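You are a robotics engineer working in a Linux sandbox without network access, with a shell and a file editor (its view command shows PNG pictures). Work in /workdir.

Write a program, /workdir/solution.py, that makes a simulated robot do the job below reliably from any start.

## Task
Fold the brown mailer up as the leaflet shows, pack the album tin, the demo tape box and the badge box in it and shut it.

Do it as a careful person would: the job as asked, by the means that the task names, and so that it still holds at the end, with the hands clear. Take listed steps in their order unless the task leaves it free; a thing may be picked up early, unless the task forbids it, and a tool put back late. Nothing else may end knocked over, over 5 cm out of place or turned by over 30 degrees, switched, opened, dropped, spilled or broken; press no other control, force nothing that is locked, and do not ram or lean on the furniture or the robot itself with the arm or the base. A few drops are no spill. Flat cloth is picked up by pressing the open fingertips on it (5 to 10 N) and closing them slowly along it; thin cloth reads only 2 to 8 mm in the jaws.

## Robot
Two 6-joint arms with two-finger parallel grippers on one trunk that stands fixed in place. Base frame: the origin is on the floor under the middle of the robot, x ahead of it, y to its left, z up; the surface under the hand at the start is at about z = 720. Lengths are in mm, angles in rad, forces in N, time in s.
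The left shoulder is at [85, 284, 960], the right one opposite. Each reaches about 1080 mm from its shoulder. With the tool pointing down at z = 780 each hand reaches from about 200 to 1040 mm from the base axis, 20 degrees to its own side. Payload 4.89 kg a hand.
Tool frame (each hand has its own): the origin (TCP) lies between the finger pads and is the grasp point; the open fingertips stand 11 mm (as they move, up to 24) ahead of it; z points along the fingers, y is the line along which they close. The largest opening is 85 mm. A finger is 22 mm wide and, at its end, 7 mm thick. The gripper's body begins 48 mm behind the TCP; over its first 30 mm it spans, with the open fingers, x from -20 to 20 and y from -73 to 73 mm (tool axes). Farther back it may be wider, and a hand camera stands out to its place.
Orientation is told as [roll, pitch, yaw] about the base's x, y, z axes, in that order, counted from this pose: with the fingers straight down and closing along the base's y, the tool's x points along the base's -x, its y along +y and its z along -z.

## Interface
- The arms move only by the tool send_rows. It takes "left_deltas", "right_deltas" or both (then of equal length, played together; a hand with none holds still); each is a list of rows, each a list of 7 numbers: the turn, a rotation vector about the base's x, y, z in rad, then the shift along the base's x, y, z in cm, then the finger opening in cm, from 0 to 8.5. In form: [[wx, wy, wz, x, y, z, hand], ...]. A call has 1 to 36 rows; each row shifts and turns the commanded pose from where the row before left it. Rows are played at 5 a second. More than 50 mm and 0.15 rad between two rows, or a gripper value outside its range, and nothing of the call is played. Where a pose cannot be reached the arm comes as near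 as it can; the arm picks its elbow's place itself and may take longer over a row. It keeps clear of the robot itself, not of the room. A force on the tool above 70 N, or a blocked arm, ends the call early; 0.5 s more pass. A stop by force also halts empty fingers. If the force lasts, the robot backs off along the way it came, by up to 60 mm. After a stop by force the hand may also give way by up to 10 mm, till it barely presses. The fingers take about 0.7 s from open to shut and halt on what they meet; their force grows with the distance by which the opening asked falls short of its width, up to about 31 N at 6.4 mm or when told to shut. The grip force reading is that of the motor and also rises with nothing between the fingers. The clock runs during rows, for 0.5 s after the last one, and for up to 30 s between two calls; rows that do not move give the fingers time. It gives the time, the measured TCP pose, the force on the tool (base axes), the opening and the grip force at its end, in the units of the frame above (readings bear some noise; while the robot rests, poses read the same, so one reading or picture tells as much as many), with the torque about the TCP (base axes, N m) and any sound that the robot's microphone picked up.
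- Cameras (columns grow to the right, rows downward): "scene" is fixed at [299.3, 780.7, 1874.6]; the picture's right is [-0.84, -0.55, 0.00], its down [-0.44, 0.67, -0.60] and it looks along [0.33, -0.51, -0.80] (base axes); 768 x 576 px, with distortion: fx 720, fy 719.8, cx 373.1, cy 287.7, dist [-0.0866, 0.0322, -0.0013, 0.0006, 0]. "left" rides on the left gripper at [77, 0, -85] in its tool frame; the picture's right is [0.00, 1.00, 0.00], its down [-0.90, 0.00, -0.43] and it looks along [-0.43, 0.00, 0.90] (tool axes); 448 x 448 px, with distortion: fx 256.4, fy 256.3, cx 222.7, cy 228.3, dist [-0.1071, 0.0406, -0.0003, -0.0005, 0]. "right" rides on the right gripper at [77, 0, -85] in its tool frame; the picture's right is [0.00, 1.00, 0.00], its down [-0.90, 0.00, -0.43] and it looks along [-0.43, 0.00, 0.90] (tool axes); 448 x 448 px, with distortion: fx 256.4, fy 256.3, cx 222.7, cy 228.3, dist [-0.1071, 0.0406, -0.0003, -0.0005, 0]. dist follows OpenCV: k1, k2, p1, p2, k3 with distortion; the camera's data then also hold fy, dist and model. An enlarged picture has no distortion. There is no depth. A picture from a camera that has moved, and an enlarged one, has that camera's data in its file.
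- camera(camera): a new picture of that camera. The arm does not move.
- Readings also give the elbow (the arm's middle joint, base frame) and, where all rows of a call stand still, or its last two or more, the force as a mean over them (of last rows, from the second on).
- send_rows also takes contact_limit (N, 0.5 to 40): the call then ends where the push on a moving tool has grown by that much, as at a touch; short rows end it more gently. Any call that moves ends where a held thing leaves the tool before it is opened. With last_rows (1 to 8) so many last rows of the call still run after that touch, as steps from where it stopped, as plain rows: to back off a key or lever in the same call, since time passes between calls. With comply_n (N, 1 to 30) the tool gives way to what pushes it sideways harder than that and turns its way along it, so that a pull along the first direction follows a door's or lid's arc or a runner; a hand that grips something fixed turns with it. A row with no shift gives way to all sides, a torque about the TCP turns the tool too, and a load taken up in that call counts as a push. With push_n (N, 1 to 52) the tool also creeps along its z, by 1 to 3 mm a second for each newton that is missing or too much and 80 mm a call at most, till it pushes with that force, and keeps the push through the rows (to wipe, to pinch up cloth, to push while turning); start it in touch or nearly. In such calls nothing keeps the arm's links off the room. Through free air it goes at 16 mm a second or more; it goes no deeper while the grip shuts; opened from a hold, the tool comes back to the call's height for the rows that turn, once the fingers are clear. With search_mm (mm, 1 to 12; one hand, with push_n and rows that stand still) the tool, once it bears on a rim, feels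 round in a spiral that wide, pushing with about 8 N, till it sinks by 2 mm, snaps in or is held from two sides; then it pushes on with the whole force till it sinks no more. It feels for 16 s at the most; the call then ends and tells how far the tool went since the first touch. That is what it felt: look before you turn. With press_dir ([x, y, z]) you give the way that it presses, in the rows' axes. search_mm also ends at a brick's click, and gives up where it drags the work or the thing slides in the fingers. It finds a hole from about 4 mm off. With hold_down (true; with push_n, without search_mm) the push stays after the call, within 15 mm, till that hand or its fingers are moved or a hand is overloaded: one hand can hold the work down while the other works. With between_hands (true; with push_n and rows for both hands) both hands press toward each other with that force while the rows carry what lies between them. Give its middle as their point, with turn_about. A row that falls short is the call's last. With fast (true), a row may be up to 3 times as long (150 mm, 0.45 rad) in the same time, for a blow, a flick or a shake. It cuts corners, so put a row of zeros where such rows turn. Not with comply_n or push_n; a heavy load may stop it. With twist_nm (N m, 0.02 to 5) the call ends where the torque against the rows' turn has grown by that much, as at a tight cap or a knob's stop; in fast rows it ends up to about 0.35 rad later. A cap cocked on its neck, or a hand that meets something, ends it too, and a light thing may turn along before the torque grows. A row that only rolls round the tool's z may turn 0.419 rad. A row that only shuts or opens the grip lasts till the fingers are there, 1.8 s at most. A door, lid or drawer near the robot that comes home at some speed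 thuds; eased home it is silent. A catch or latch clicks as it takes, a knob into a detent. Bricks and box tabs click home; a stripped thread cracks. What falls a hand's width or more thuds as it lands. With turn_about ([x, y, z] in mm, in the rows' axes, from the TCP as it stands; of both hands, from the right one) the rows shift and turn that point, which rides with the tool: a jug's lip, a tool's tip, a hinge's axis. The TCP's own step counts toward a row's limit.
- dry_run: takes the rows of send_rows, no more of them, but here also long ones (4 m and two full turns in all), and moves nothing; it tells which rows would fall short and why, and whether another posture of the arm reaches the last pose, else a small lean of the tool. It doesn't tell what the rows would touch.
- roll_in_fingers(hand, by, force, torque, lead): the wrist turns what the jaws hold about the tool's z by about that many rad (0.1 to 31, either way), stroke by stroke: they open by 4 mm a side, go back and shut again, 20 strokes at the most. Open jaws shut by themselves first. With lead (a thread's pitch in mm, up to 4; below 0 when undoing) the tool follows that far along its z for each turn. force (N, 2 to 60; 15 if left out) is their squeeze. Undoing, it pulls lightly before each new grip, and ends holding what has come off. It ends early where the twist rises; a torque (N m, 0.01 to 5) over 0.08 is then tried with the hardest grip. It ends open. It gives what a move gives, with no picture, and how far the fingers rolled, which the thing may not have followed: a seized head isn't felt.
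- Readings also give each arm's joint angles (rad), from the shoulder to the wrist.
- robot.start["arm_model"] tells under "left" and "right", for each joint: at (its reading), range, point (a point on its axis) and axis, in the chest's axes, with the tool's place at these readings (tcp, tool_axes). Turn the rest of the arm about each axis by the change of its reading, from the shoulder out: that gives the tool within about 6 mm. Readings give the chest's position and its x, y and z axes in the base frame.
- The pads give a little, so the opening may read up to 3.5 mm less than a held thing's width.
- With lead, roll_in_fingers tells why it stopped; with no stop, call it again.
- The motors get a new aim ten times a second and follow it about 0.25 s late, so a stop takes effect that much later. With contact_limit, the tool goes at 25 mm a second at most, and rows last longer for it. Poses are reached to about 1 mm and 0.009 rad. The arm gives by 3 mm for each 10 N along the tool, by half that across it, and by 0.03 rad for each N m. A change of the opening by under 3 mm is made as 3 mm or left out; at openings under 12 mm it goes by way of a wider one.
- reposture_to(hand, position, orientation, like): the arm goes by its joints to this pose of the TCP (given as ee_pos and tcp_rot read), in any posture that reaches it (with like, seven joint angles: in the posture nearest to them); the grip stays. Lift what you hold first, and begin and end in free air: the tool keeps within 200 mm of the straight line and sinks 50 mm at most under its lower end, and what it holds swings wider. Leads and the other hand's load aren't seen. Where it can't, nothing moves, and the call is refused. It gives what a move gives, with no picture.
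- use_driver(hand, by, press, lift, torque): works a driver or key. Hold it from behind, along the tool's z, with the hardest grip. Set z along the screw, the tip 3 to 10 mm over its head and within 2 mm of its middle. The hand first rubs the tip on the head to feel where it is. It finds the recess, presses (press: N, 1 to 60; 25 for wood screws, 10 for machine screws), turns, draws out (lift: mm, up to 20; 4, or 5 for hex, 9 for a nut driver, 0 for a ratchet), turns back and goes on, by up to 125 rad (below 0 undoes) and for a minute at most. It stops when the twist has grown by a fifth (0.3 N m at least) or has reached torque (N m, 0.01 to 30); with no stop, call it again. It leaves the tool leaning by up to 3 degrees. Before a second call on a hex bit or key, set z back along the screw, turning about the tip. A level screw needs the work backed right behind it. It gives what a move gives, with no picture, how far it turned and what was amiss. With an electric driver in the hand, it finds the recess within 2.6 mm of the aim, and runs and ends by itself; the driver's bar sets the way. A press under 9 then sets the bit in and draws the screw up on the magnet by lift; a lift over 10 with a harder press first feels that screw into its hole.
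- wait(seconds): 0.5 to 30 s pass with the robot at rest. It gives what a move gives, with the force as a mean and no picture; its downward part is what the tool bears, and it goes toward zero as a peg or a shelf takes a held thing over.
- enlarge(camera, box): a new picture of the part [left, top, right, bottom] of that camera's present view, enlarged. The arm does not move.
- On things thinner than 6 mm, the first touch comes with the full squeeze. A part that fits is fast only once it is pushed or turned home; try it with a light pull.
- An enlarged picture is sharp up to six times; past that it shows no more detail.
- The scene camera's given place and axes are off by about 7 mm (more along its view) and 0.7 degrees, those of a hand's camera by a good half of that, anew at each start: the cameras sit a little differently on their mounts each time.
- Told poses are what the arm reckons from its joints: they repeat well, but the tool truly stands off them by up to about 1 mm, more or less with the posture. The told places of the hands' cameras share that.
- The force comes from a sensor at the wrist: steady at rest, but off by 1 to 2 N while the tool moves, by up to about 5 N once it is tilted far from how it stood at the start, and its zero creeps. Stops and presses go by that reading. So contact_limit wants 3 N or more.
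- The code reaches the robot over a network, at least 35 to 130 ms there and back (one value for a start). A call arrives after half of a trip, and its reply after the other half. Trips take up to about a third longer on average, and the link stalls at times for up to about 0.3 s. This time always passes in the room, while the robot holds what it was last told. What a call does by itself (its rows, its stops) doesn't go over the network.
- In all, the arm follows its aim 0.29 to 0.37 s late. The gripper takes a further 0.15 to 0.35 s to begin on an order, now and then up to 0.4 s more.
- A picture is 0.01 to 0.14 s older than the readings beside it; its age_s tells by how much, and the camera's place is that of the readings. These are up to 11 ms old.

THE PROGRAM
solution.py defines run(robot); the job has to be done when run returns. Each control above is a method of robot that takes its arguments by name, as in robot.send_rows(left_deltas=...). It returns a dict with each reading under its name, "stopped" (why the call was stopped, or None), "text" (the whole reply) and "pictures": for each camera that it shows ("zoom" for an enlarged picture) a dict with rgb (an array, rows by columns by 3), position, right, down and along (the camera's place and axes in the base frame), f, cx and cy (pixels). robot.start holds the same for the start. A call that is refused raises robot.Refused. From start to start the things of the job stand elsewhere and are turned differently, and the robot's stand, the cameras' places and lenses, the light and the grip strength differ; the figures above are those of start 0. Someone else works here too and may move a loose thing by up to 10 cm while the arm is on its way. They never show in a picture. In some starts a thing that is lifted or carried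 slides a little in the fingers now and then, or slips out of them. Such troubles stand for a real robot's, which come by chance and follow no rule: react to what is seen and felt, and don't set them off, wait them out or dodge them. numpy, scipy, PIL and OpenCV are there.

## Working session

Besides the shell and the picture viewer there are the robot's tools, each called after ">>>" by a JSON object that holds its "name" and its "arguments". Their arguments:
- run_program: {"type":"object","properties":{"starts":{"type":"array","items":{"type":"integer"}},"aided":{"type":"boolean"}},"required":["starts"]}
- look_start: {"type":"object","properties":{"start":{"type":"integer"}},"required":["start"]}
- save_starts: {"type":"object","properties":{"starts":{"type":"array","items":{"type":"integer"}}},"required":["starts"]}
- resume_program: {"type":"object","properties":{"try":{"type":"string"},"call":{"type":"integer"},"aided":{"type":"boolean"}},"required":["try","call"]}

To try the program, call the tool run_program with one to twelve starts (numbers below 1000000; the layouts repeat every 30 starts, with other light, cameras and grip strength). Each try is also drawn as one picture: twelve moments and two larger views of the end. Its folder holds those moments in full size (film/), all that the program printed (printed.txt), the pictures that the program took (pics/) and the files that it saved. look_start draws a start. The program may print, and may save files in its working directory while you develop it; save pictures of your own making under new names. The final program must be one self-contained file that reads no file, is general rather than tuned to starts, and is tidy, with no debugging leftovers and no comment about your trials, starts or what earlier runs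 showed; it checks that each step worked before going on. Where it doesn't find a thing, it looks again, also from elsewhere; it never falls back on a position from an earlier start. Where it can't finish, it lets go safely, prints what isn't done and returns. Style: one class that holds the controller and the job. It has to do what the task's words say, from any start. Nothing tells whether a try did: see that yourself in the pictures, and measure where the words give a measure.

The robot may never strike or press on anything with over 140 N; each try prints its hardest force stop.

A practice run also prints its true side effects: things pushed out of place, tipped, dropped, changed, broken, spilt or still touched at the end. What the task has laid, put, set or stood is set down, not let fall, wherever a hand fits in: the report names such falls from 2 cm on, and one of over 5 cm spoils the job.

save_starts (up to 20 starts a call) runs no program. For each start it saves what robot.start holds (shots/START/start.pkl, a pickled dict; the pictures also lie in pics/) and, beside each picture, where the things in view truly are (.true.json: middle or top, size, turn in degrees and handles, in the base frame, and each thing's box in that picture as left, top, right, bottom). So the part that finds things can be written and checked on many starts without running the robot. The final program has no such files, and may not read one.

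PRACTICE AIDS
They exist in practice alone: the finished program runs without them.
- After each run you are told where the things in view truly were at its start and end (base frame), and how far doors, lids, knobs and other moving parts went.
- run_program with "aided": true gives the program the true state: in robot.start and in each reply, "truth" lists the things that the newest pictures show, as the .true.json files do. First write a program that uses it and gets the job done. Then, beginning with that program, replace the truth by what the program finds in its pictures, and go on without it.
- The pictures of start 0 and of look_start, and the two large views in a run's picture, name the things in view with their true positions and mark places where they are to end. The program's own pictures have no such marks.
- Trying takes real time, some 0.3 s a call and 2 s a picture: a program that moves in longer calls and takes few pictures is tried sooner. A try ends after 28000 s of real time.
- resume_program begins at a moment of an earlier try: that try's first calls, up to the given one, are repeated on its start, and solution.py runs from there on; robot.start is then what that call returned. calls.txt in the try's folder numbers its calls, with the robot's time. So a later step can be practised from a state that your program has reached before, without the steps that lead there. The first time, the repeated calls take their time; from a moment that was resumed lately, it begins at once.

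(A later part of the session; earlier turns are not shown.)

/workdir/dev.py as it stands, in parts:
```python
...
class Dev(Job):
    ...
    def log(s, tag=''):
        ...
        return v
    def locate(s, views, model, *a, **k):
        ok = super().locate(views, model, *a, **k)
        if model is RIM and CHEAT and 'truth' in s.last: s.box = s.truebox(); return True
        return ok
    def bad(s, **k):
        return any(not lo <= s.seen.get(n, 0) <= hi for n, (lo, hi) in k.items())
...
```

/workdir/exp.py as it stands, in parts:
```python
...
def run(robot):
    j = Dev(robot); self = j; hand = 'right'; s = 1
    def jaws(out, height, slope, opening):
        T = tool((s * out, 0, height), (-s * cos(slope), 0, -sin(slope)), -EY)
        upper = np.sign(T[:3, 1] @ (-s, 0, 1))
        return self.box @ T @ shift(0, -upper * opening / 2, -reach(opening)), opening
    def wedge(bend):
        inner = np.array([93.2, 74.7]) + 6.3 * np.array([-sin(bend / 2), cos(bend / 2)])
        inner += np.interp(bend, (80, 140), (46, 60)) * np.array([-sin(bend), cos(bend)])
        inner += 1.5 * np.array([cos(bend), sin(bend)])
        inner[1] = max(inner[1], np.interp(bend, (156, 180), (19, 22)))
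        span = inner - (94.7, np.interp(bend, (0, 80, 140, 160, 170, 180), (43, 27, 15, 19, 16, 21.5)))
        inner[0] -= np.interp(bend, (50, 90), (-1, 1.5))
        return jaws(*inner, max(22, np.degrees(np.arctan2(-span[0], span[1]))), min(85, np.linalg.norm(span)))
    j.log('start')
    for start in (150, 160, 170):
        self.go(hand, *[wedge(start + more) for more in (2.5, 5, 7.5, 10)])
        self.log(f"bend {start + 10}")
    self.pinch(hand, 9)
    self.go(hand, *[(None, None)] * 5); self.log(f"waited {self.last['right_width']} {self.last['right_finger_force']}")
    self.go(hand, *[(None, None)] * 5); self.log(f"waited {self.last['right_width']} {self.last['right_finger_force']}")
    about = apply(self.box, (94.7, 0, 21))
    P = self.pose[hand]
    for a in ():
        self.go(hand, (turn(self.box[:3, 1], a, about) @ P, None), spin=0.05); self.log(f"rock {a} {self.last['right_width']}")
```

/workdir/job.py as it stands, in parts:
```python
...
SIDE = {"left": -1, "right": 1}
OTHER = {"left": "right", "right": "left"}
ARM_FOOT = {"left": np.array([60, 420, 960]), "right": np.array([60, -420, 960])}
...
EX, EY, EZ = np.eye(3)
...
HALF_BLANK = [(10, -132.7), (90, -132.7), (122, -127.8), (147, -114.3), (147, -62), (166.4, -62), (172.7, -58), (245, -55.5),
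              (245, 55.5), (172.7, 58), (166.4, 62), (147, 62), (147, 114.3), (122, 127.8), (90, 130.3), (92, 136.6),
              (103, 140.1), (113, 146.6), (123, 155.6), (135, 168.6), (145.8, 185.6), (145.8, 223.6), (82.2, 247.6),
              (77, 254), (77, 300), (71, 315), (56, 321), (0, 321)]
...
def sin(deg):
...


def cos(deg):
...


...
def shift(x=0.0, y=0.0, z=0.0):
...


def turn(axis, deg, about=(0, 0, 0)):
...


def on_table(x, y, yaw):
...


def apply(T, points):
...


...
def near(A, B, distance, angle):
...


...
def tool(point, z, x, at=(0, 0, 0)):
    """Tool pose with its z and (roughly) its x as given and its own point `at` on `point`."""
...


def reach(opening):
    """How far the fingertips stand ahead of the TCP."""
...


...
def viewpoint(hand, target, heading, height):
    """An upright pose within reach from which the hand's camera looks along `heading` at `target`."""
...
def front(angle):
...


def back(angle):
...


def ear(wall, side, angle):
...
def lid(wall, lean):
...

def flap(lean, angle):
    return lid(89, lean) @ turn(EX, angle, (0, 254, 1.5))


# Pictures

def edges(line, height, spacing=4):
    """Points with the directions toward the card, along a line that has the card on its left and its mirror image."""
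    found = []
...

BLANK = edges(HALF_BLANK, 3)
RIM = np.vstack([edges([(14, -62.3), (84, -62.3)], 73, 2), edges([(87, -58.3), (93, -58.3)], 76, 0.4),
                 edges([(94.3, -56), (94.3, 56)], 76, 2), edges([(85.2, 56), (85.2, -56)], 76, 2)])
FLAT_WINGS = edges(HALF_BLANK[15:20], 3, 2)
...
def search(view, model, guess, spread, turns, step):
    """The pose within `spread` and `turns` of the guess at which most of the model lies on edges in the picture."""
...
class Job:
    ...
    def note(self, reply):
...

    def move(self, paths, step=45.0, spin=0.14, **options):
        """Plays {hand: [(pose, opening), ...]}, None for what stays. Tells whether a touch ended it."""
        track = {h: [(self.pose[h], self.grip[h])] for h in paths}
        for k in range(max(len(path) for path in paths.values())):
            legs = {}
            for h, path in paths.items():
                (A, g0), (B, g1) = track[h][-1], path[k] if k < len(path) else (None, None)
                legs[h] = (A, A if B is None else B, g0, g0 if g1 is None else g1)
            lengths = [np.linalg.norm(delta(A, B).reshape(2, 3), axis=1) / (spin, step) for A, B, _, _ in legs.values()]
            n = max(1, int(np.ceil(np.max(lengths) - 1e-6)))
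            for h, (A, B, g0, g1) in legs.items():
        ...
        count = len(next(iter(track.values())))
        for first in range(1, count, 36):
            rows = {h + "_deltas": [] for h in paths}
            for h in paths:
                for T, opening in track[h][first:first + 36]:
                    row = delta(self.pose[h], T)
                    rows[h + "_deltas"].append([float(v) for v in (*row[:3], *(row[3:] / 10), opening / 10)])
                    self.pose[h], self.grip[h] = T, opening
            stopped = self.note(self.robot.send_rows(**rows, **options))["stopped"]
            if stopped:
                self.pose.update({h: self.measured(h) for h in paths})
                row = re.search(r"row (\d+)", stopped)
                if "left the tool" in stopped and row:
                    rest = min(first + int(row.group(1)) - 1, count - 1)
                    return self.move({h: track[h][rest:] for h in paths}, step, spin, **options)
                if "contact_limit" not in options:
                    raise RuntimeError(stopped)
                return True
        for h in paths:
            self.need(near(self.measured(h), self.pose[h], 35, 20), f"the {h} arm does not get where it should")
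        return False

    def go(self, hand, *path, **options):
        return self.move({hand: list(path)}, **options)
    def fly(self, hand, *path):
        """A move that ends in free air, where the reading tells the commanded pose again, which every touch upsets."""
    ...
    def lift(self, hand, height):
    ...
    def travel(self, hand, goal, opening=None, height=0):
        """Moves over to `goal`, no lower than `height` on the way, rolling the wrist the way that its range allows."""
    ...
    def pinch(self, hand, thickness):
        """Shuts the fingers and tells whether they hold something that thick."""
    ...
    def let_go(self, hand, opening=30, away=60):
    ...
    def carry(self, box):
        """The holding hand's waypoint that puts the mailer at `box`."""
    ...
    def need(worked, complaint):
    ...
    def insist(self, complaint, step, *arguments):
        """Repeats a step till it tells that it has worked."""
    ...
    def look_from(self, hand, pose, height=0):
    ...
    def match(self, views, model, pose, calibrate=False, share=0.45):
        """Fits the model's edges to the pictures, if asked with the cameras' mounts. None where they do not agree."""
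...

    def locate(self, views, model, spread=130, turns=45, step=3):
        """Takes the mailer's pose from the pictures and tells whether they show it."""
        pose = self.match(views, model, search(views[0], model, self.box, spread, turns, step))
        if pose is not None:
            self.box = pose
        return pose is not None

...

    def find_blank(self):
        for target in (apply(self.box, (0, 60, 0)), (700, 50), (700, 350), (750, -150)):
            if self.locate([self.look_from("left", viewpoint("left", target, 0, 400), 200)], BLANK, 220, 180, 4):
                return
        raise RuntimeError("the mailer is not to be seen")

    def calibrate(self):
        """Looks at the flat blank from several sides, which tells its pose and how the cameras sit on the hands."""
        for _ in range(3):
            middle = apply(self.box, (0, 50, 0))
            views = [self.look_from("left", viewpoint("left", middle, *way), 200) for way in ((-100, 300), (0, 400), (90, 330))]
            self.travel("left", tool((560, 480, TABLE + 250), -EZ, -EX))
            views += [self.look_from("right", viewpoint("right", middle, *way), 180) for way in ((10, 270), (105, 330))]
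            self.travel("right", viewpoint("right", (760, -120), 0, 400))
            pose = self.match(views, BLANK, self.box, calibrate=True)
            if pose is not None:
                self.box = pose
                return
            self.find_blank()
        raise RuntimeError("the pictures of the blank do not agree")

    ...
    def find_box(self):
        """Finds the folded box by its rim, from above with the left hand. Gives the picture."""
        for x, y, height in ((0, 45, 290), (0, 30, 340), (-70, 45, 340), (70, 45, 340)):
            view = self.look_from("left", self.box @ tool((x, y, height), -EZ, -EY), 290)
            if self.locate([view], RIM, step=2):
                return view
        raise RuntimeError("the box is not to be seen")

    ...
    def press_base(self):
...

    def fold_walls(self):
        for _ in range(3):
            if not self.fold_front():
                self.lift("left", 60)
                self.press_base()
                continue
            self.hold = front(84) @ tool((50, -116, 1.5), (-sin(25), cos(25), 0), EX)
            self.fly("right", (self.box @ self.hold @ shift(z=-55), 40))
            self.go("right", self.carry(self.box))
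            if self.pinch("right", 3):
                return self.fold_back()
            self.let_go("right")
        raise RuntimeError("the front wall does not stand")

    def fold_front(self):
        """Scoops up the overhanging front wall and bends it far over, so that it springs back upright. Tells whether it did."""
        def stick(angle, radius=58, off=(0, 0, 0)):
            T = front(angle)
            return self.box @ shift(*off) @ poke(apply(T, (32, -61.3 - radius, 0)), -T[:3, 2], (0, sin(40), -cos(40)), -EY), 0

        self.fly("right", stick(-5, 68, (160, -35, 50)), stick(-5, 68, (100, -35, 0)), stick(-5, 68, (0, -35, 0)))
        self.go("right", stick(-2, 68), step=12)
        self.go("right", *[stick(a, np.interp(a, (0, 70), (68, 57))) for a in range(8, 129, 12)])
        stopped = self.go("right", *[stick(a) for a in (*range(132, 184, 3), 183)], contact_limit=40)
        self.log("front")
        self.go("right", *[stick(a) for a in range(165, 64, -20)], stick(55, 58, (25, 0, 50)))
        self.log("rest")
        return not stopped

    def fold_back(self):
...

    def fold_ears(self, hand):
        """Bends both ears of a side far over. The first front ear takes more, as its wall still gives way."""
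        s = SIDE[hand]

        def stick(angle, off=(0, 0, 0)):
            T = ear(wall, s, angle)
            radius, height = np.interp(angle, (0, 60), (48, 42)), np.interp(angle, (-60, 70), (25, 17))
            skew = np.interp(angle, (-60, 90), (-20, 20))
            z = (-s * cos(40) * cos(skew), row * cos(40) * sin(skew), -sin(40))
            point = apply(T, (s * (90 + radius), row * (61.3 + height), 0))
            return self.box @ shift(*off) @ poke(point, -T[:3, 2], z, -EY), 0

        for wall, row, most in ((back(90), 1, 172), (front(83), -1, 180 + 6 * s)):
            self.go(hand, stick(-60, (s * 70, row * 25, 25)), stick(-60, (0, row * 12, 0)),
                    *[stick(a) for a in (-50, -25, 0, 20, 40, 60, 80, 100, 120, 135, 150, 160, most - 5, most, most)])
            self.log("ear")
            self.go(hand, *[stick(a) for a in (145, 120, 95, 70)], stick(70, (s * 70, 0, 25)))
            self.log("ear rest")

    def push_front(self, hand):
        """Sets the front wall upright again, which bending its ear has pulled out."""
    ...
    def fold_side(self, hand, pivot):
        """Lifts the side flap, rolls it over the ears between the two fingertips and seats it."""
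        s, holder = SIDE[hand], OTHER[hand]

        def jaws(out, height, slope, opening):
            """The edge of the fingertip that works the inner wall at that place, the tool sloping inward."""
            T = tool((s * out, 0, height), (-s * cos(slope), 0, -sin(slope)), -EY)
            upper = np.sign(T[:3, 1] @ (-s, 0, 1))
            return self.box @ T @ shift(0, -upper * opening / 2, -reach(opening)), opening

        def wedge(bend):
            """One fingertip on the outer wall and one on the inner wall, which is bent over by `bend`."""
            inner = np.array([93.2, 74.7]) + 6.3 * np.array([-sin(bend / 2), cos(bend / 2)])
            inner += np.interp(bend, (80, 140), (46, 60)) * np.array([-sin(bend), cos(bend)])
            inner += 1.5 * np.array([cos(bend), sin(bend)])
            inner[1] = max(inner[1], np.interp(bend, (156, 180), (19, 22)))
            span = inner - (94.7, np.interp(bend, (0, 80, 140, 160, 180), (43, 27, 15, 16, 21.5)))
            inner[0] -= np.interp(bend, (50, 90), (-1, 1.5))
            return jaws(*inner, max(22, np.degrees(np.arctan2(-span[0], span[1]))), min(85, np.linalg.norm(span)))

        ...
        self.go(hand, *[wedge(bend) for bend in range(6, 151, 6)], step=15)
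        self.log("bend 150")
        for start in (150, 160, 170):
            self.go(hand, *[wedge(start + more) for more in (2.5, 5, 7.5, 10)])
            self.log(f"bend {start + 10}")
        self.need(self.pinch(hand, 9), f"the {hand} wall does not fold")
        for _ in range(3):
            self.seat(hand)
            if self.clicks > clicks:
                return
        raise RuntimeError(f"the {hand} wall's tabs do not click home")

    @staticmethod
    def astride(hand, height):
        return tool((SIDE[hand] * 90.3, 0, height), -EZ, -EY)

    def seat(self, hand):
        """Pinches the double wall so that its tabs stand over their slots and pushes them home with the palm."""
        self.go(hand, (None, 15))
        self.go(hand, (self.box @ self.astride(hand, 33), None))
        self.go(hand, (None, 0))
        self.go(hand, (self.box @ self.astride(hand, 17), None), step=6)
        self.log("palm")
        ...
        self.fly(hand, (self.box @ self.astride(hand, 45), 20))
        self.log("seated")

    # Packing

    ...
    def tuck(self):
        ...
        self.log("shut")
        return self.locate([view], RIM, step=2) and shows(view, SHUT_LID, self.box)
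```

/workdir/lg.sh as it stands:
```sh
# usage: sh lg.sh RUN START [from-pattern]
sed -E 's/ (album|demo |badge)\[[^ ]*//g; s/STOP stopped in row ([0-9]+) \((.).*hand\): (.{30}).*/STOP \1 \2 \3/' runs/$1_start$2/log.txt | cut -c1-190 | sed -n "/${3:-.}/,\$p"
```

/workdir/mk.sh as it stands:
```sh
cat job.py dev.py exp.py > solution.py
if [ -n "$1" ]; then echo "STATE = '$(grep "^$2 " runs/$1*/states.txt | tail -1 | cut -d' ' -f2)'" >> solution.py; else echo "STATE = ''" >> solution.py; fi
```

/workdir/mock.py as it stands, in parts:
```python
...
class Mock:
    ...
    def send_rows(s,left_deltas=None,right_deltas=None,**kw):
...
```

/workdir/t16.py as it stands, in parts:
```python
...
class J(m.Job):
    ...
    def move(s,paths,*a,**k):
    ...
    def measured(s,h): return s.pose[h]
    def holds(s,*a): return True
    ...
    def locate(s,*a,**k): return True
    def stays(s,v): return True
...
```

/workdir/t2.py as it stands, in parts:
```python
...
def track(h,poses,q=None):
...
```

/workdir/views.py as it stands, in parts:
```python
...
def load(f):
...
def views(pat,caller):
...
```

>>> {"name": "resume_program", "arguments": {"try": "047_start15", "call": 73, "aided": true}}

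```text
start 15: the program ran to its end; ended at 203 s after 6 calls; force stops 0; side effects: band box lid is still touched; band box flap is still touched; band box left dust is still touched; band box right side is still touched; band box right inner is still touched; picture: runs/049_start15/film.png
truly, at the start (base frame, mm): brown mailer middle [698.0, 200.0, 721.0], turned -98.0 degrees; album tin middle [899.0, -115.0, 728.0], turned 175.0 degrees; brown mailer inside top [702.0, 199.0, 723.0], turned -98.0 degrees; demo tape box middle [1016.0, 41.0, 728.0], turned -158.0 degrees; badge box middle [777.0, -70.0, 728.0], turned -174.0 degrees; brown mailer left front ear middle [618.0, 330.0, 721.0], turned to -0.0 degrees (shut 90.0, open 0.0); brown mailer left outer wall middle [716.0, 329.0, 721.0], turned to 0.0 degrees (shut 90.0, open 0.0); brown mailer left wall top middle [721.0, 368.0, 721.0], turned to 0.0 degrees (shut 90.0, open 0.0); brown mailer left inner wall middle [726.0, 407.0, 721.0], turned to 0.0 degrees (shut 90.0, open 0.0); brown mailer front wall middle [601.0, 213.0, 721.0], turned to 0.0 degrees (shut 90.0, open 0.0); brown mailer left back ear middle [810.0, 303.0, 721.0], turned to 0.0 degrees (shut 90.0, open 0.0); brown mailer back wall middle [795.0, 187.0, 721.0], turned to -0.0 degrees (shut 90.0, open 0.0); brown mailer right front ear middle [586.0, 96.0, 721.0], turned to -0.0 degrees (shut 90.0, open 0.0); brown mailer left lid wing middle [906.0, 282.0, 721.0], turned to 0.0 degrees (shut 90.0, open 0.0); red-dot key middle [728.0, -255.0, 730.0], turned -87.0 degrees; brown mailer right outer wall middle [680.0, 71.0, 721.0], turned to 0.0 degrees (shut 90.0, open 0.0)
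truly, at the end (base frame, mm): brown mailer middle [659.0, 246.0, 723.0], turned -91.0 degrees; album tin middle [899.0, -115.0, 728.0], turned 175.0 degrees; brown mailer inside top [663.0, 245.0, 724.0], turned -91.0 degrees; demo tape box middle [1016.0, 41.0, 728.0], turned -158.0 degrees; badge box middle [777.0, -70.0, 728.0], turned -174.0 degrees; brown mailer right inner wall middle [658.0, 169.0, 762.0], turned to 70.5 degrees (shut 90.0, open 0.0); brown mailer right outer wall middle [658.0, 152.0, 761.0], turned to 89.2 degrees (shut 90.0, open 0.0); brown mailer right wall top middle [658.0, 156.0, 797.0], turned to 93.4 degrees (shut 90.0, open 0.0); brown mailer right front ear middle [622.0, 157.0, 761.0], turned to 89.5 degrees (shut 90.0, open 0.0); brown mailer left lid wing middle [733.0, 356.0, 854.0], turned to -0.0 degrees (shut 90.0, open 0.0); brown mailer tuck flap middle [745.0, 247.0, 947.0], turned to 0.0 degrees (shut 90.0, open 0.0); brown mailer lid middle [731.0, 246.0, 855.0], turned to -7.2 degrees (shut 90.0, open 0.0); brown mailer back wall middle [722.0, 245.0, 759.0], turned to 88.7 degrees (shut 90.0, open 0.0); brown mailer front wall middle [596.0, 247.0, 759.0], turned to 86.3 degrees (shut 90.0, open 0.0); brown mailer right lid wing middle [730.0, 137.0, 857.0], turned to -1.3 degrees (shut 90.0, open 0.0); brown mailer left back ear middle [724.0, 363.0, 756.0], turned to -1.3 degrees (shut 90.0, open 0.0)
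truly, parts that move: brown mailer left front ear turns from 90 (shut) to 0 (open) degrees: -0 at the start, -0 to -0 on the way, -0 at the end; brown mailer left outer wall turns from 90 (shut) to 0 (open) degrees: 0 at the start, 0 to 0 on the way, 0 at the end; brown mailer left wall top turns from 90 (shut) to 0 (open) degrees: 0 at the start, 0 to 0 on the way, 0 at the end; brown mailer left inner wall turns from 90 (shut) to 0 (open) degrees: 0 at the start, 0 to 0 on the way, 0 at the end; brown mailer front wall turns from 90 (shut) to 0 (open) degrees: 0 at the start, 0 to 86.3 on the way, 86.3 at the end; brown mailer left back ear turns from 90 (shut) to 0 (open) degrees: 0 at the start, -1.3 to 0 on the way, -1.3 at the end; brown mailer back wall turns from 90 (shut) to 0 (open) degrees: -0 at the start, -0 to 88.8 on the way, 88.7 at the end; brown mailer right front ear turns from 90 (shut) to 0 (open) degrees: -0 at the start, -0 to 90 on the way, 89.5 at the end
```

```bash
cd /workdir; sh lg.sh 049 15
```

```text
#73 start t193 LF[-3,1,-1] M[-1,-5,2],-91,0
#74 bend 160 t195 LF[-3,1,-1] M[-1,-5,2],-91,0 Ri=58
#75 bend 170 t197 RF[-3,0,3] Rerr2 Rw25.2 M[-0,-5,2],-91,0 Ro=89 Ri=68 Rt=95
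#76 bend 180 t198 LF[2,0,-2] RF[-3,2,4] Rerr3 Rw24.4 M[4,-5,3],-91,1
#77 pinch right 24.4 19.6 t199 LF[2,0,-3] RF[-3,2,5] Rerr3 Rw24.4 M[4,-6,3],-91,1 Ri=69
#78 waited 24.1 19.9 t201 LF[2,1,-2] RF[-3,2,5] Rerr3 Rw24.1 M[4,-6,3],-91,1 Ri=70 Rt=94
#79 waited 24.1 18.1 t202 LF[2,0,-2] RF[-3,2,5] Rerr3 Rw24.1 M[4,-6,3],-91,1
```

```bash
cd /workdir; python3 - <<'E'
s=open('exp.py').read()
s=s.replace("np.interp(bend, (0, 80, 140, 160, 170, 180), (43, 27, 15, 19, 16, 21.5))","np.interp(bend, (0, 80, 140, 160, 180), (43, 27, 15, 16, 21.5))")
s=s[:s.index("    self.pinch(hand, 9)")]+'''    for _ in range(3):
        if self.pinch(hand, 9): break
        rocked = turn(s * self.box[:3, 1], 7, apply(self.box, (s * 94.7, 0, 21))) @ self.pose[hand]
        self.go(hand, (rocked, None), (rocked, None), (self.pose[hand], None), spin=0.05)
        self.log(f"rocked {self.last['right_width']}")
    self.seat(hand)
'''
open('exp.py','w').write(s)
E
sh mk.sh 047_start15 73
```

```text
(no output)
```

>>> {"name": "resume_program", "arguments": {"try": "047_start15", "call": 73, "aided": true}}

```text
start 15: the program ran to its end; ended at 214 s after 15 calls; force stops 0; side effects: band box lid is still touched; band box flap is still touched; band box left dust is still touched; picture: runs/050_start15/film.png
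truly, at the start (base frame, mm): brown mailer middle [698.0, 200.0, 721.0], turned -98.0 degrees; album tin middle [899.0, -115.0, 728.0], turned 175.0 degrees; brown mailer inside top [702.0, 199.0, 723.0], turned -98.0 degrees; demo tape box middle [1016.0, 41.0, 728.0], turned -158.0 degrees; badge box middle [777.0, -70.0, 728.0], turned -174.0 degrees; brown mailer left front ear middle [618.0, 330.0, 721.0], turned to -0.0 degrees (shut 90.0, open 0.0); brown mailer left outer wall middle [716.0, 329.0, 721.0], turned to 0.0 degrees (shut 90.0, open 0.0); brown mailer left wall top middle [721.0, 368.0, 721.0], turned to 0.0 degrees (shut 90.0, open 0.0); brown mailer left inner wall middle [726.0, 407.0, 721.0], turned to 0.0 degrees (shut 90.0, open 0.0); brown mailer front wall middle [601.0, 213.0, 721.0], turned to 0.0 degrees (shut 90.0, open 0.0); brown mailer left back ear middle [810.0, 303.0, 721.0], turned to 0.0 degrees (shut 90.0, open 0.0); brown mailer back wall middle [795.0, 187.0, 721.0], turned to -0.0 degrees (shut 90.0, open 0.0); brown mailer right front ear middle [586.0, 96.0, 721.0], turned to -0.0 degrees (shut 90.0, open 0.0); brown mailer left lid wing middle [906.0, 282.0, 721.0], turned to 0.0 degrees (shut 90.0, open 0.0); red-dot key middle [728.0, -255.0, 730.0], turned -87.0 degrees; brown mailer right outer wall middle [680.0, 71.0, 721.0], turned to 0.0 degrees (shut 90.0, open 0.0)
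truly, at the end (base frame, mm): brown mailer middle [661.0, 250.0, 722.0], turned -91.0 degrees; album tin middle [899.0, -115.0, 728.0], turned 175.0 degrees; brown mailer inside top [665.0, 249.0, 723.0], turned -91.0 degrees; demo tape box middle [1016.0, 41.0, 728.0], turned -158.0 degrees; badge box middle [777.0, -70.0, 728.0], turned -174.0 degrees; brown mailer right inner wall middle [659.0, 163.0, 759.0], turned to 93.2 degrees (shut 90.0, open 0.0); brown mailer right outer wall middle [659.0, 156.0, 759.0], turned to 89.6 degrees (shut 90.0, open 0.0); brown mailer right wall top middle [659.0, 159.0, 795.0], turned to 86.2 degrees (shut 90.0, open 0.0); brown mailer right front ear middle [624.0, 160.0, 758.0], turned to 89.5 degrees (shut 90.0, open 0.0); brown mailer left lid wing middle [734.0, 358.0, 854.0], turned to -0.3 degrees (shut 90.0, open 0.0); brown mailer tuck flap middle [745.0, 248.0, 946.0], turned to 0.0 degrees (shut 90.0, open 0.0); brown mailer lid middle [732.0, 248.0, 855.0], turned to -7.4 degrees (shut 90.0, open 0.0); brown mailer back wall middle [723.0, 248.0, 759.0], turned to 89.1 degrees (shut 90.0, open 0.0); brown mailer front wall middle [598.0, 251.0, 758.0], turned to 88.0 degrees (shut 90.0, open 0.0); brown mailer right lid wing middle [731.0, 139.0, 855.0], turned to -1.3 degrees (shut 90.0, open 0.0); brown mailer left front ear middle [583.0, 363.0, 756.0], turned to -38.4 degrees (shut 90.0, open 0.0)
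truly, parts that move: brown mailer left front ear turns from 90 (shut) to 0 (open) degrees: -0 at the start, -38.4 to -0 on the way, -38.4 at the end; brown mailer left outer wall turns from 90 (shut) to 0 (open) degrees: 0 at the start, 0 to 0 on the way, 0 at the end; brown mailer left wall top turns from 90 (shut) to 0 (open) degrees: 0 at the start, 0 to 0 on the way, 0 at the end; brown mailer left inner wall turns from 90 (shut) to 0 (open) degrees: 0 at the start, 0 to 0 on the way, 0 at the end; brown mailer front wall turns from 90 (shut) to 0 (open) degrees: 0 at the start, 0 to 88 on the way, 88 at the end; brown mailer left back ear turns from 90 (shut) to 0 (open) degrees: 0 at the start, -1.3 to 0 on the way, -1.3 at the end; brown mailer back wall turns from 90 (shut) to 0 (open) degrees: -0 at the start, -0 to 89.1 on the way, 89.1 at the end; brown mailer right front ear turns from 90 (shut) to 0 (open) degrees: -0 at the start, -0 to 90 on the way, 89.5 at the end
```

```bash
cd /workdir; sh lg.sh 050 15
```

```text
#73 start t193 LF[-3,1,-1] M[-1,-5,2],-91,0
#74 bend 160 t194 LF[-4,1,-1] RF[1,-0,3] M[-1,-5,2],-91,0 Ri=58
#75 bend 170 t196 LF[-2,1,-2] Rw26.0 M[1,-5,2],-91,0 Ri=65 Ro=89 Rt=98
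#76 bend 180 t197 RF[-2,1,2] Rerr2 Rw25.5 M[6,-5,4],-91,1 Ri=66 Rt=96
#77 pinch right 25.5 20.5 t198 RF[-2,1,2] Rw25.5 M[6,-5,4],-91,2
#78 rocked 16.8 t200 Rw16.8 M[2,-5,3],-91,1 Ri=97 Rt=75
#79 pinch right 16.8 21.0 t201 LF[-1,1,-3] RF[1,1,3] Rw16.8 M[2,-5,2],-91,1
#80 rocked 10.9 t204 Rw10.9 M[-1,-6,2],-91,0 Ri=110 Rt=69
#81 pinch right 10.9 16.0 t204 LF[-2,1,-2] Rw10.9 M[-1,-6,2],-91,0
   | heard: click, click
#85 palm t210 LF[-1,1,-4] RF[6,-7,26] Rerr14 Rw9.2 M[-0,-5,2],-91,0 Ri=100 Rt=80
#87 palm open t213 LF[-2,1,-3] RF[1,-2,16] Rerr9 M[-0,-4,2],-91,0 Ro=90 Ri=94 Rt=86 F=88
#88 seated t214 LF[-2,1,-1] M[-0,-4,2],-91,0
```

```bash
cd /workdir
python3 - <<'E'
s=open('job.py').read()
def rep(a,b,n=1):
    global s
    assert s.count(a)==n,(a,s.count(a))
    s=s.replace(a,b)
rep('''    def move(self, paths, step=45.0, spin=0.14, **options):
        """Plays {hand: [(pose, opening), ...]}, None for what stays. Tells whether a touch ended it."""
''','''    def move(self, paths, step=45.0, spin=0.14, resumes=6, **options):
        """Plays {hand: [(pose, opening), ...]}, None for what stays. Tells whether a touch ended it.

        It goes on where the card has only left the fingertips or a way point lies out of reach.
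        """
''')
rep('''            stopped = self.note(self.robot.send_rows(**rows, **options))["stopped"]
            if stopped:
                self.pose.update({h: self.measured(h) for h in paths})
                row = re.search(r"row (\\d+)", stopped)
                if "left the tool" in stopped and row:
                    rest = min(first + int(row.group(1)) - 1, count - 1)
                    return self.move({h: track[h][rest:] for h in paths}, step, spin, **options)
                if "contact_limit" not in options:
                    raise RuntimeError(stopped)
                return True
        for h in paths:
            self.need(near(self.measured(h), self.pose[h], 35, 20), f"the {h} arm does not get where it should")
''','''            stopped = self.note(self.robot.send_rows(**rows, **options))["stopped"]
            cut = re.search(r"row (\\d+).*left the tool" if stopped else r"out of reach.*?rows? (\\d+)", stopped or self.last["text"])
            if stopped or cut:
                self.pose.update({h: self.measured(h) for h in paths})
            if cut:
                rest = first + int(cut.group(1)) - bool(stopped)
                if rest < count and resumes:
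                    return self.move({h: track[h][rest:] for h in paths}, step, spin, resumes - 1, **options)
                break
            if stopped:
                self.need("contact_limit" in options, stopped)
                return True
        for h in paths:
            self.need(near(self.measured(h), track[h][-1][0], 35, 20), f"the {h} arm does not get where it should")
''')
rep('''def flap(lean, angle):
    return lid(89, lean) @ turn(EX, angle, (0, 254, 1.5))
''','''def flap(lean, angle):
    return lid(89, lean) @ turn(EX, angle, (0, 254, 1.5))


def lid_grip(wall, lean, at=(-124, 208), skew=0):
    """The left hand's pinch on the lid's wing, or at another place of its left edge."""
    return lid(wall, lean) @ tool((*at, 1.5), (cos(skew), -sin(skew), 0), EY)
''')
rep('''BLANK = edges(HALF_BLANK, 3)
''','''BLANK = edges(HALF_BLANK, 3)
FLAT_SIDES = edges(HALF_BLANK[4:12], 3, 2)
''')
rep('''    def locate(self, views, model, spread=130, turns=45, step=3):
        """Takes the mailer's pose from the pictures and tells whether they show it."""
        pose = self.match(views, model, search(views[0], model, self.box, spread, turns, step))
''','''    def locate(self, view, model, spread=130, turns=45, step=2, share=0.45):
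        """Takes the mailer's pose from the picture and tells whether it shows there."""
        pose = self.match([view], model, search(view, model, self.box, spread, turns, step), share=share)
''')
rep('''    def find_blank(self):
        for target in (apply(self.box, (0, 60, 0)), (700, 50), (700, 350), (750, -150)):
            if self.locate([self.look_from("left", viewpoint("left", target, 0, 400), 200)], BLANK, 220, 180, 4):
''','''    def find_blank(self, model=BLANK, turns=180, share=0.45):
        for target in (apply(self.box, (0, 60, 0)), (700, 50), (700, 350), (750, -150)):
            if self.locate(self.look_from("left", viewpoint("left", target, 0, 400), 290), model, 220, turns, 4, share):
''')
rep("if self.locate([view], RIM, step=2):","if self.locate(view, RIM):")
rep("return self.locate([view], RIM, step=2) and","return self.locate(view, RIM) and")
a=s.index("    def fold_walls(self):"); b=s.index("    def fold_front(self):")
s=s[:a]+'''    def fold_walls(self):
        self.insist("the front wall does not stand", self.fold_front)
        self.insist("the back wall does not fold", self.fold_back)
        if not self.hold_lid():
            self.regain("left")

'''+s[b:]
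rep('''"""Scoops up the overhanging front wall and bends it far over, so that it springs back upright. Tells whether it did."""''',
 '''"""Scoops up the overhanging front wall, bends it so far over that it springs back upright, and takes it."""''')
a=s.index("        return not stopped\n"); b=s.index("    def fold_ears(self, hand):")
s=s[:a]+'''        if not stopped and self.take_front():
            self.lift("left", 130)
            return True
        self.lift("left", 60)
        self.press_base()
        return False

    def take_front(self):
        self.hold = front(84) @ tool((50, -116, 1.5), (-sin(25), cos(25), 0), EX)
        self.fly("right", (self.box @ self.hold @ shift(z=-55), 40))
        self.go("right", self.carry(self.box))
        if self.pinch("right", 3):
            return True
        self.let_go("right")
        return False

    def retake_front(self):
        """Finds the mailer again after it has slipped in the fingers and takes it by its front wall."""
        self.rest("right", 85)
        self.find_blank(FLAT_SIDES, 30, 0.3)
        self.need(self.take_front(), "the front wall is not in the fingers")

    def fold_back(self):
        """The right hand tips the blank, so that the left one can take the lid's wing and bend the back wall far over."""
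        def rolled(deg):
            return self.box @ turn(EY, deg, (147, 0, 0))

        wing = rolled(22) @ lid_grip(0, 0)
        ready = wing @ shift(z=-60)
        self.fly("left", (self.box @ tool((-170, 120, 200), (1, 0, -1), (1, 0, 1)), 70), (shift(z=30) @ ready, 70))
        self.go("right", self.carry(rolled(22)), spin=0.08)
        self.log("rolled")
        self.go("left", (ready, 70), (wing, None))
        if not self.pinch("left", 3):
            self.let_go("left", 70)
            self.go("right", self.carry(self.box), spin=0.08)
            self.let_go("right")
            self.retake_front()
            return False
        way = [(rolled(np.interp(a, (10, 80), (22, 0))), lid_grip(a, np.interp(a, (0, 80, 140), (0, 80, 98))))
               for a in range(10, 141, 10)]
        self.move({"left": [(box @ grip, None) for box, grip in way], "right": [self.carry(box) for box, _ in way]})
        self.log("back")
        self.go("left", *[(self.box @ lid_grip(*angles), None) for angles in ((125, 92), (110, 86), (92, 82))])
        self.go("left", (None, 18))
        self.go("left", (self.box @ lid_grip(92, 82, (-112, 240), 8), None))
        return True

    def hold_lid(self):
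        """Holds the back wall upright by the lid's corner, which is in the left hand's open jaws, and frees the right hand."""
        self.go("left", (self.box @ lid_grip(92, 82, (-80, 250), 12), None))
        if self.pinch("left", 3):
            self.go("left", (shift(z=-8) @ self.pose["left"], None), step=2, contact_limit=4)
        self.hold = np.linalg.inv(self.box) @ self.pose["left"]
        self.let_go("right")
        self.log("level")
        return self.holds("left", 3)

    def hold_wall(self):
        self.hold = self.astride("right", 45)
        self.need(self.pinch("right", 9), "the right wall is not in the fingers")

    def regain(self, holder):
        """Lets the mailer settle after it has slipped in the holder's fingers and takes hold of it anew."""
        if holder == "right":
            self.go("right", (None, 40), *[(None, None)] * 3)
            return self.hold_wall()
        self.rest("right", 85)
        self.let_go("left", 70, 90)
        self.retake_front()
        corner = self.box @ lid_grip(72, 58, (-80, 250), 12)
        self.travel("left", corner @ shift(z=-90), 85, 290)
        self.go("left", (corner, None), (None, 18))
        self.need(self.hold_lid(), "the lid is not in the fingers")

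    def fold_sides(self):
        self.insist("the right ears do not fold", self.fold_ears, "right")
        self.push_front("right")
        self.insist("the right wall does not fold", self.fold_side, "right", 147)
        self.hold_wall()
        self.let_go("left")
        self.insist("the left ears do not fold", self.fold_ears, "left")
        self.insist("the left wall does not fold", self.fold_side, "left", 95)
        self.lift("left", 85)
        self.rest("left", 85)
        x = max(self.box[0, 3], self.edge + 85)
        place = on_table(x, min(self.box[1, 3], ARM_FOOT["right"][1] + np.sqrt(890 ** 2 - (x - ARM_FOOT["right"][0]) ** 2)), -90)
        self.go("right", self.carry(shift(z=1) @ place), self.carry(place), step=10)
        self.box = place
        self.let_go("right", 20, 85)

'''+s[b:]
rep('''        s = SIDE[hand]

        def stick(angle, off=(0, 0, 0)):
            T = ear(wall, s, angle)''','''        s, holder = SIDE[hand], OTHER[hand]

        def stick(angle, off=(0, 0, 0)):
            T = ear(wall, s, angle)''')
rep('''        for wall, row, most in ((back(90), 1, 172), (front(83), -1, 180 + 6 * s)):
            self.go(hand, stick(-60, (s * 70, row * 25, 25)), stick(-60, (0, row * 12, 0)),
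                    *[stick(a) for a in (-50, -25, 0, 20, 40, 60, 80, 100, 120, 135, 150, 160, most - 5, most, most)])
            self.log("ear")
            self.go(hand, *[stick(a) for a in (145, 120, 95, 70)], stick(70, (s * 70, 0, 25)))
            self.log("ear rest")
''','''        start = (200, -20, 130) if hand == "right" else (-230, 60, 130)
        self.fly(hand, (self.box @ tool(start, (-s * cos(40), 0, -sin(40)), -EY), 0))
        for wall, row, least, most in ((back(90), 1, -20, 172), (front(83), -1, -60, 180 + 6 * s)):
            self.go(hand, stick(least, (s * 70, row * 25, 25)), stick(least, (0, row * 12, 0)),
                    *[stick(a) for a in (*range(least + 10, 151, 20), 160, most - 5, most, most)])
            self.log("ear")
            self.go(hand, *[stick(a) for a in (145, 120, 95, 70)], stick(70, (s * 70, 0, 25)))
            self.log("ear rest")
        if self.holds(holder, 3 if holder == "left" else 9):
            return True
        self.regain(holder)
        return False
''')
rep('''        self.log("bend 150")
        for start in (150, 160, 170):
            self.go(hand, *[wedge(start + more) for more in (2.5, 5, 7.5, 10)])
            self.log(f"bend {start + 10}")
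        self.need(self.pinch(hand, 9), f"the {hand} wall does not fold")
        for _ in range(3):
            self.seat(hand)
            if self.clicks > clicks:
                return
        raise RuntimeError(f"the {hand} wall's tabs do not click home")
''','''        self.log("bend 150")
        for start in (150, 160, 170):
            self.go(hand, *[wedge(start + more) for more in (2.5, 5, 7.5, 10)])
            self.log(f"bend {start + 10}")
        if not self.squeeze(hand):
            self.let_go(hand, 60, 110)
            self.regain(holder)
            return False
        self.insist(f"the {hand} wall's tabs do not click home", self.seat, hand, clicks)
        return True

    def squeeze(self, hand):
        """Shuts the double wall. Where the tabs stand on the floor, rocking the jaws drags the inner wall up."""
        s, upright = SIDE[hand], self.pose[hand]
        rocked = turn(s * self.box[:3, 1], 7, apply(self.box, (s * 94.7, 0, 21))) @ upright
        for _ in range(5):
            if self.pinch(hand, 9) or self.last[hand + "_width"] < 9:
                break
            self.go(hand, (rocked, None), (rocked, None), (upright, None), spin=0.05)
        return self.holds(hand, 9)
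''')
rep('''    def seat(self, hand):
        """Pinches the double wall so that its tabs stand over their slots and pushes them home with the palm."""''','''    def seat(self, hand, clicks):
        """Pushes the double wall's tabs home with the palm. Tells whether they have clicked since that count."""''')
rep('''        self.log("seated")
''','''        self.log("seated")
        return self.clicks > clicks
''')
open('job.py','w').write(s)
d=open('dev.py').read()
a=d.index("    def locate(s, views"); b=d.index("    def bad(")
d=d[:a]+d[b:]
open('dev.py','w').write(d)
E
cp exp_full.py exp.py; sh mk.sh; python3 t16.py 800 | grep : ; python3 mock.py 17 c 598; python3 mock.py 0 c
```

```text
678 295 -93.5 rolled:L813 pinch lef:L812
678 335 -86.5 palm:R802 palm open:R802 seated:R803 opened:R803
678 335 -93.5 rolled:L828 pinch lef:L827
665 295 -93.5 rolled:L801
665 335 -93.5 rolled:L816 pinch lef:L815
652 335 -93.5 rolled:L804 pinch lef:L803
649 335 -93.5 rolled:L801 pinch lef:L800
front        t91 Rz=-16 grip=15 
set          t260  R:base(pad-5)
locate       t269  R:base(pad-2)
set          t295  R:base(pad-5)
locate       t304  R:base(pad-2)
set          t355  R:base(pad-5)
locate       t364  R:base(pad-1)
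pinch right  t372  R:rfe(pad-2) R:Ro(pad-4) R:Rt(knu-3) R:Ri(pad-5)
pinch left 3 t377  L:tk(knu-7)
flap rest    t382  L:tk(knu-8,cpl-8,pad-5) L:lid(back-2,inn-6,knu-8,pad-5)
pinch left 3 t403  L:tk(pad-4)
wing         t410  R:rw(pad-5) R:lid(pad2) R:tk(cpl0)
wing rest    t412  R:rw(inn-8,knu-8,pad-4)
pinch right  t434  R:tk(pad-4)
wing         t441  L:lw(pad-5) L:lid(pad2) L:tk(cpl1)
wing rest    t443  L:lw(inn-8,knu-8,pad-4)
forward (128 t464  L:tk(pad-4,inn-2)
bent (141,11 t474  R:B(pad0) R:lid(inn2) L:lid(pad-5,knu-4) L:tk(pad-5,knu-5,inn-7)
bent (157,10 t476  L:lid(pad-5,inn-7) L:tk(pad2,inn-7)
left         t481  R:lid(pad-4) L:F(pad4) L:lid(pad4)
lowered      t482  R:lid(pad-5,inn-7,knu-7) R:tk(pad4,knu0,inn-4) R:rw(back3,knu-7)
pressed [np. t484  R:lid(pad-4)
The mailer is folded, packed and shut.
box [683. 216.] t 492
front        t90 grip=15 
set          t256  R:base(pad-5)
locate       t265  R:base(pad-2)
set          t293  R:base(pad-5)
locate       t301  R:base(pad-1)
set          t352  R:base(pad-5)
locate       t360  R:base(pad-2)
pinch right  t368  R:rfe(pad-2) R:Ro(pad-4) R:Rt(knu-3) R:Ri(pad-5)
pinch left 3 t373  L:tk(knu-7)
flap rest    t378  L:tk(knu-8,cpl-8,pad-5) L:lid(back-2,inn-6,knu-8,pad-5)
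pinch left 3 t399  L:tk(pad-4)
wing         t406  R:rw(pad-5) R:lid(pad2) R:tk(cpl0)
wing rest    t408  R:rw(inn-8,knu-8,pad-4)
pinch right  t430  R:tk(pad-4)
wing         t437  L:lw(pad-5) L:lid(pad2) L:tk(cpl1)
wing rest    t439  L:lw(inn-8,knu-8,pad-4)
forward (128 t460  L:tk(pad-4,inn-2)
bent (141,11 t470  R:B(pad0) R:lid(inn2) L:lid(pad-5,knu-4) L:tk(pad-5,knu-5,inn-7)
bent (157,10 t472  L:lid(pad-5,inn-7) L:tk(pad2,inn-7)
left         t477  R:lid(pad-4) L:F(pad4) L:lid(pad4)
lowered      t479  R:lid(pad-5,inn-7,knu-7) R:tk(pad4,knu0,inn-4) R:rw(back3,knu-7)
pressed [np. t480  R:lid(pad-4)
The mailer is folded, packed and shut.
box [630. 255.] t 489
```

```bash
cd /workdir; python3 - <<'E'
import pickle
keys={n:[round(float(v)) for v in pickle.load(open(f'shots/{n}/start.pkl','rb'))['left_ee_pos']] for n in (1,2,5)}
print(keys)
open('exp.py','w').write('''
KEYS = %r
class Faulty(Dev):
    fault = None
    def pinch(s, hand, t):
        ok = super().pinch(hand, t)
        if s.fault == 1 and hand == 'left': s.fault = None; s.log('FAULT'); return False
        return ok
    def fold_side(s, hand, pivot):
        if (s.fault, hand) in ((2, 'right'), (5, 'left')):
            s.fault = None; s.log('FAULT'); s.carry = lambda box: (s.box @ s.hold, None)
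            sq = s.squeeze
            def squeeze(h):
                del s.carry, s.squeeze
                return sq(h)
            s.squeeze = squeeze
        return super().fold_side(hand, pivot)
    def log(s, tag=''):
        keep = {k: vars(s).pop(k) for k in ('carry', 'squeeze') if k in vars(s)}
        super().log(tag); vars(s).update(keep)
def run(robot):
    j = Faulty(robot)
    for n, p in KEYS.items():
        if np.abs(np.array(p) - robot.start['left_ee_pos']).max() < 2: j.fault = n
    j.run()
''' % keys)
E
sh mk.sh; python3 mock.py 1 x; python3 mock.py 2 x
```

```text
{1: [520, 211, 982], 2: [530, 183, 1046], 5: [640, 461, 1022]}
front        t91 grip=15 
The mailer is folded, packed and shut.
box [630. 255.] t 501
front        t92 Rz=-16 grip=15 
The mailer is folded, packed and shut.
box [677. 221.] t 487
```

```bash
cd /workdir; sed -i 's/return sq(h)$/return sq(h) and False/' exp.py; sh mk.sh; python3 mock.py 2 a | sed -n 18,45p; python3 mock.py 5 x
```

```text
ear          t138  
ear rest     t140  
front rest   t144  
FAULT        t144  
under        t150  
opened       t154  
bend 150     t160  
bend 160     t161  
bend 170     t163  
bend 180     t164  
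pinch right  t165  
locate       t179  
pinch right  t184  
pinch left 3 t193  
level        t197  
under        t204  
opened       t208  
bend 150     t214  
bend 160     t215  
bend 170     t217  
bend 180     t218  
pinch right  t219  
palm         t223  
palm open    t225  
seated       t226  
pinch right  t227  
ear          t237  
ear rest     t239  
front        t90 grip=15 
The mailer is folded, packed and shut.
box [630. 264.] t 535
```

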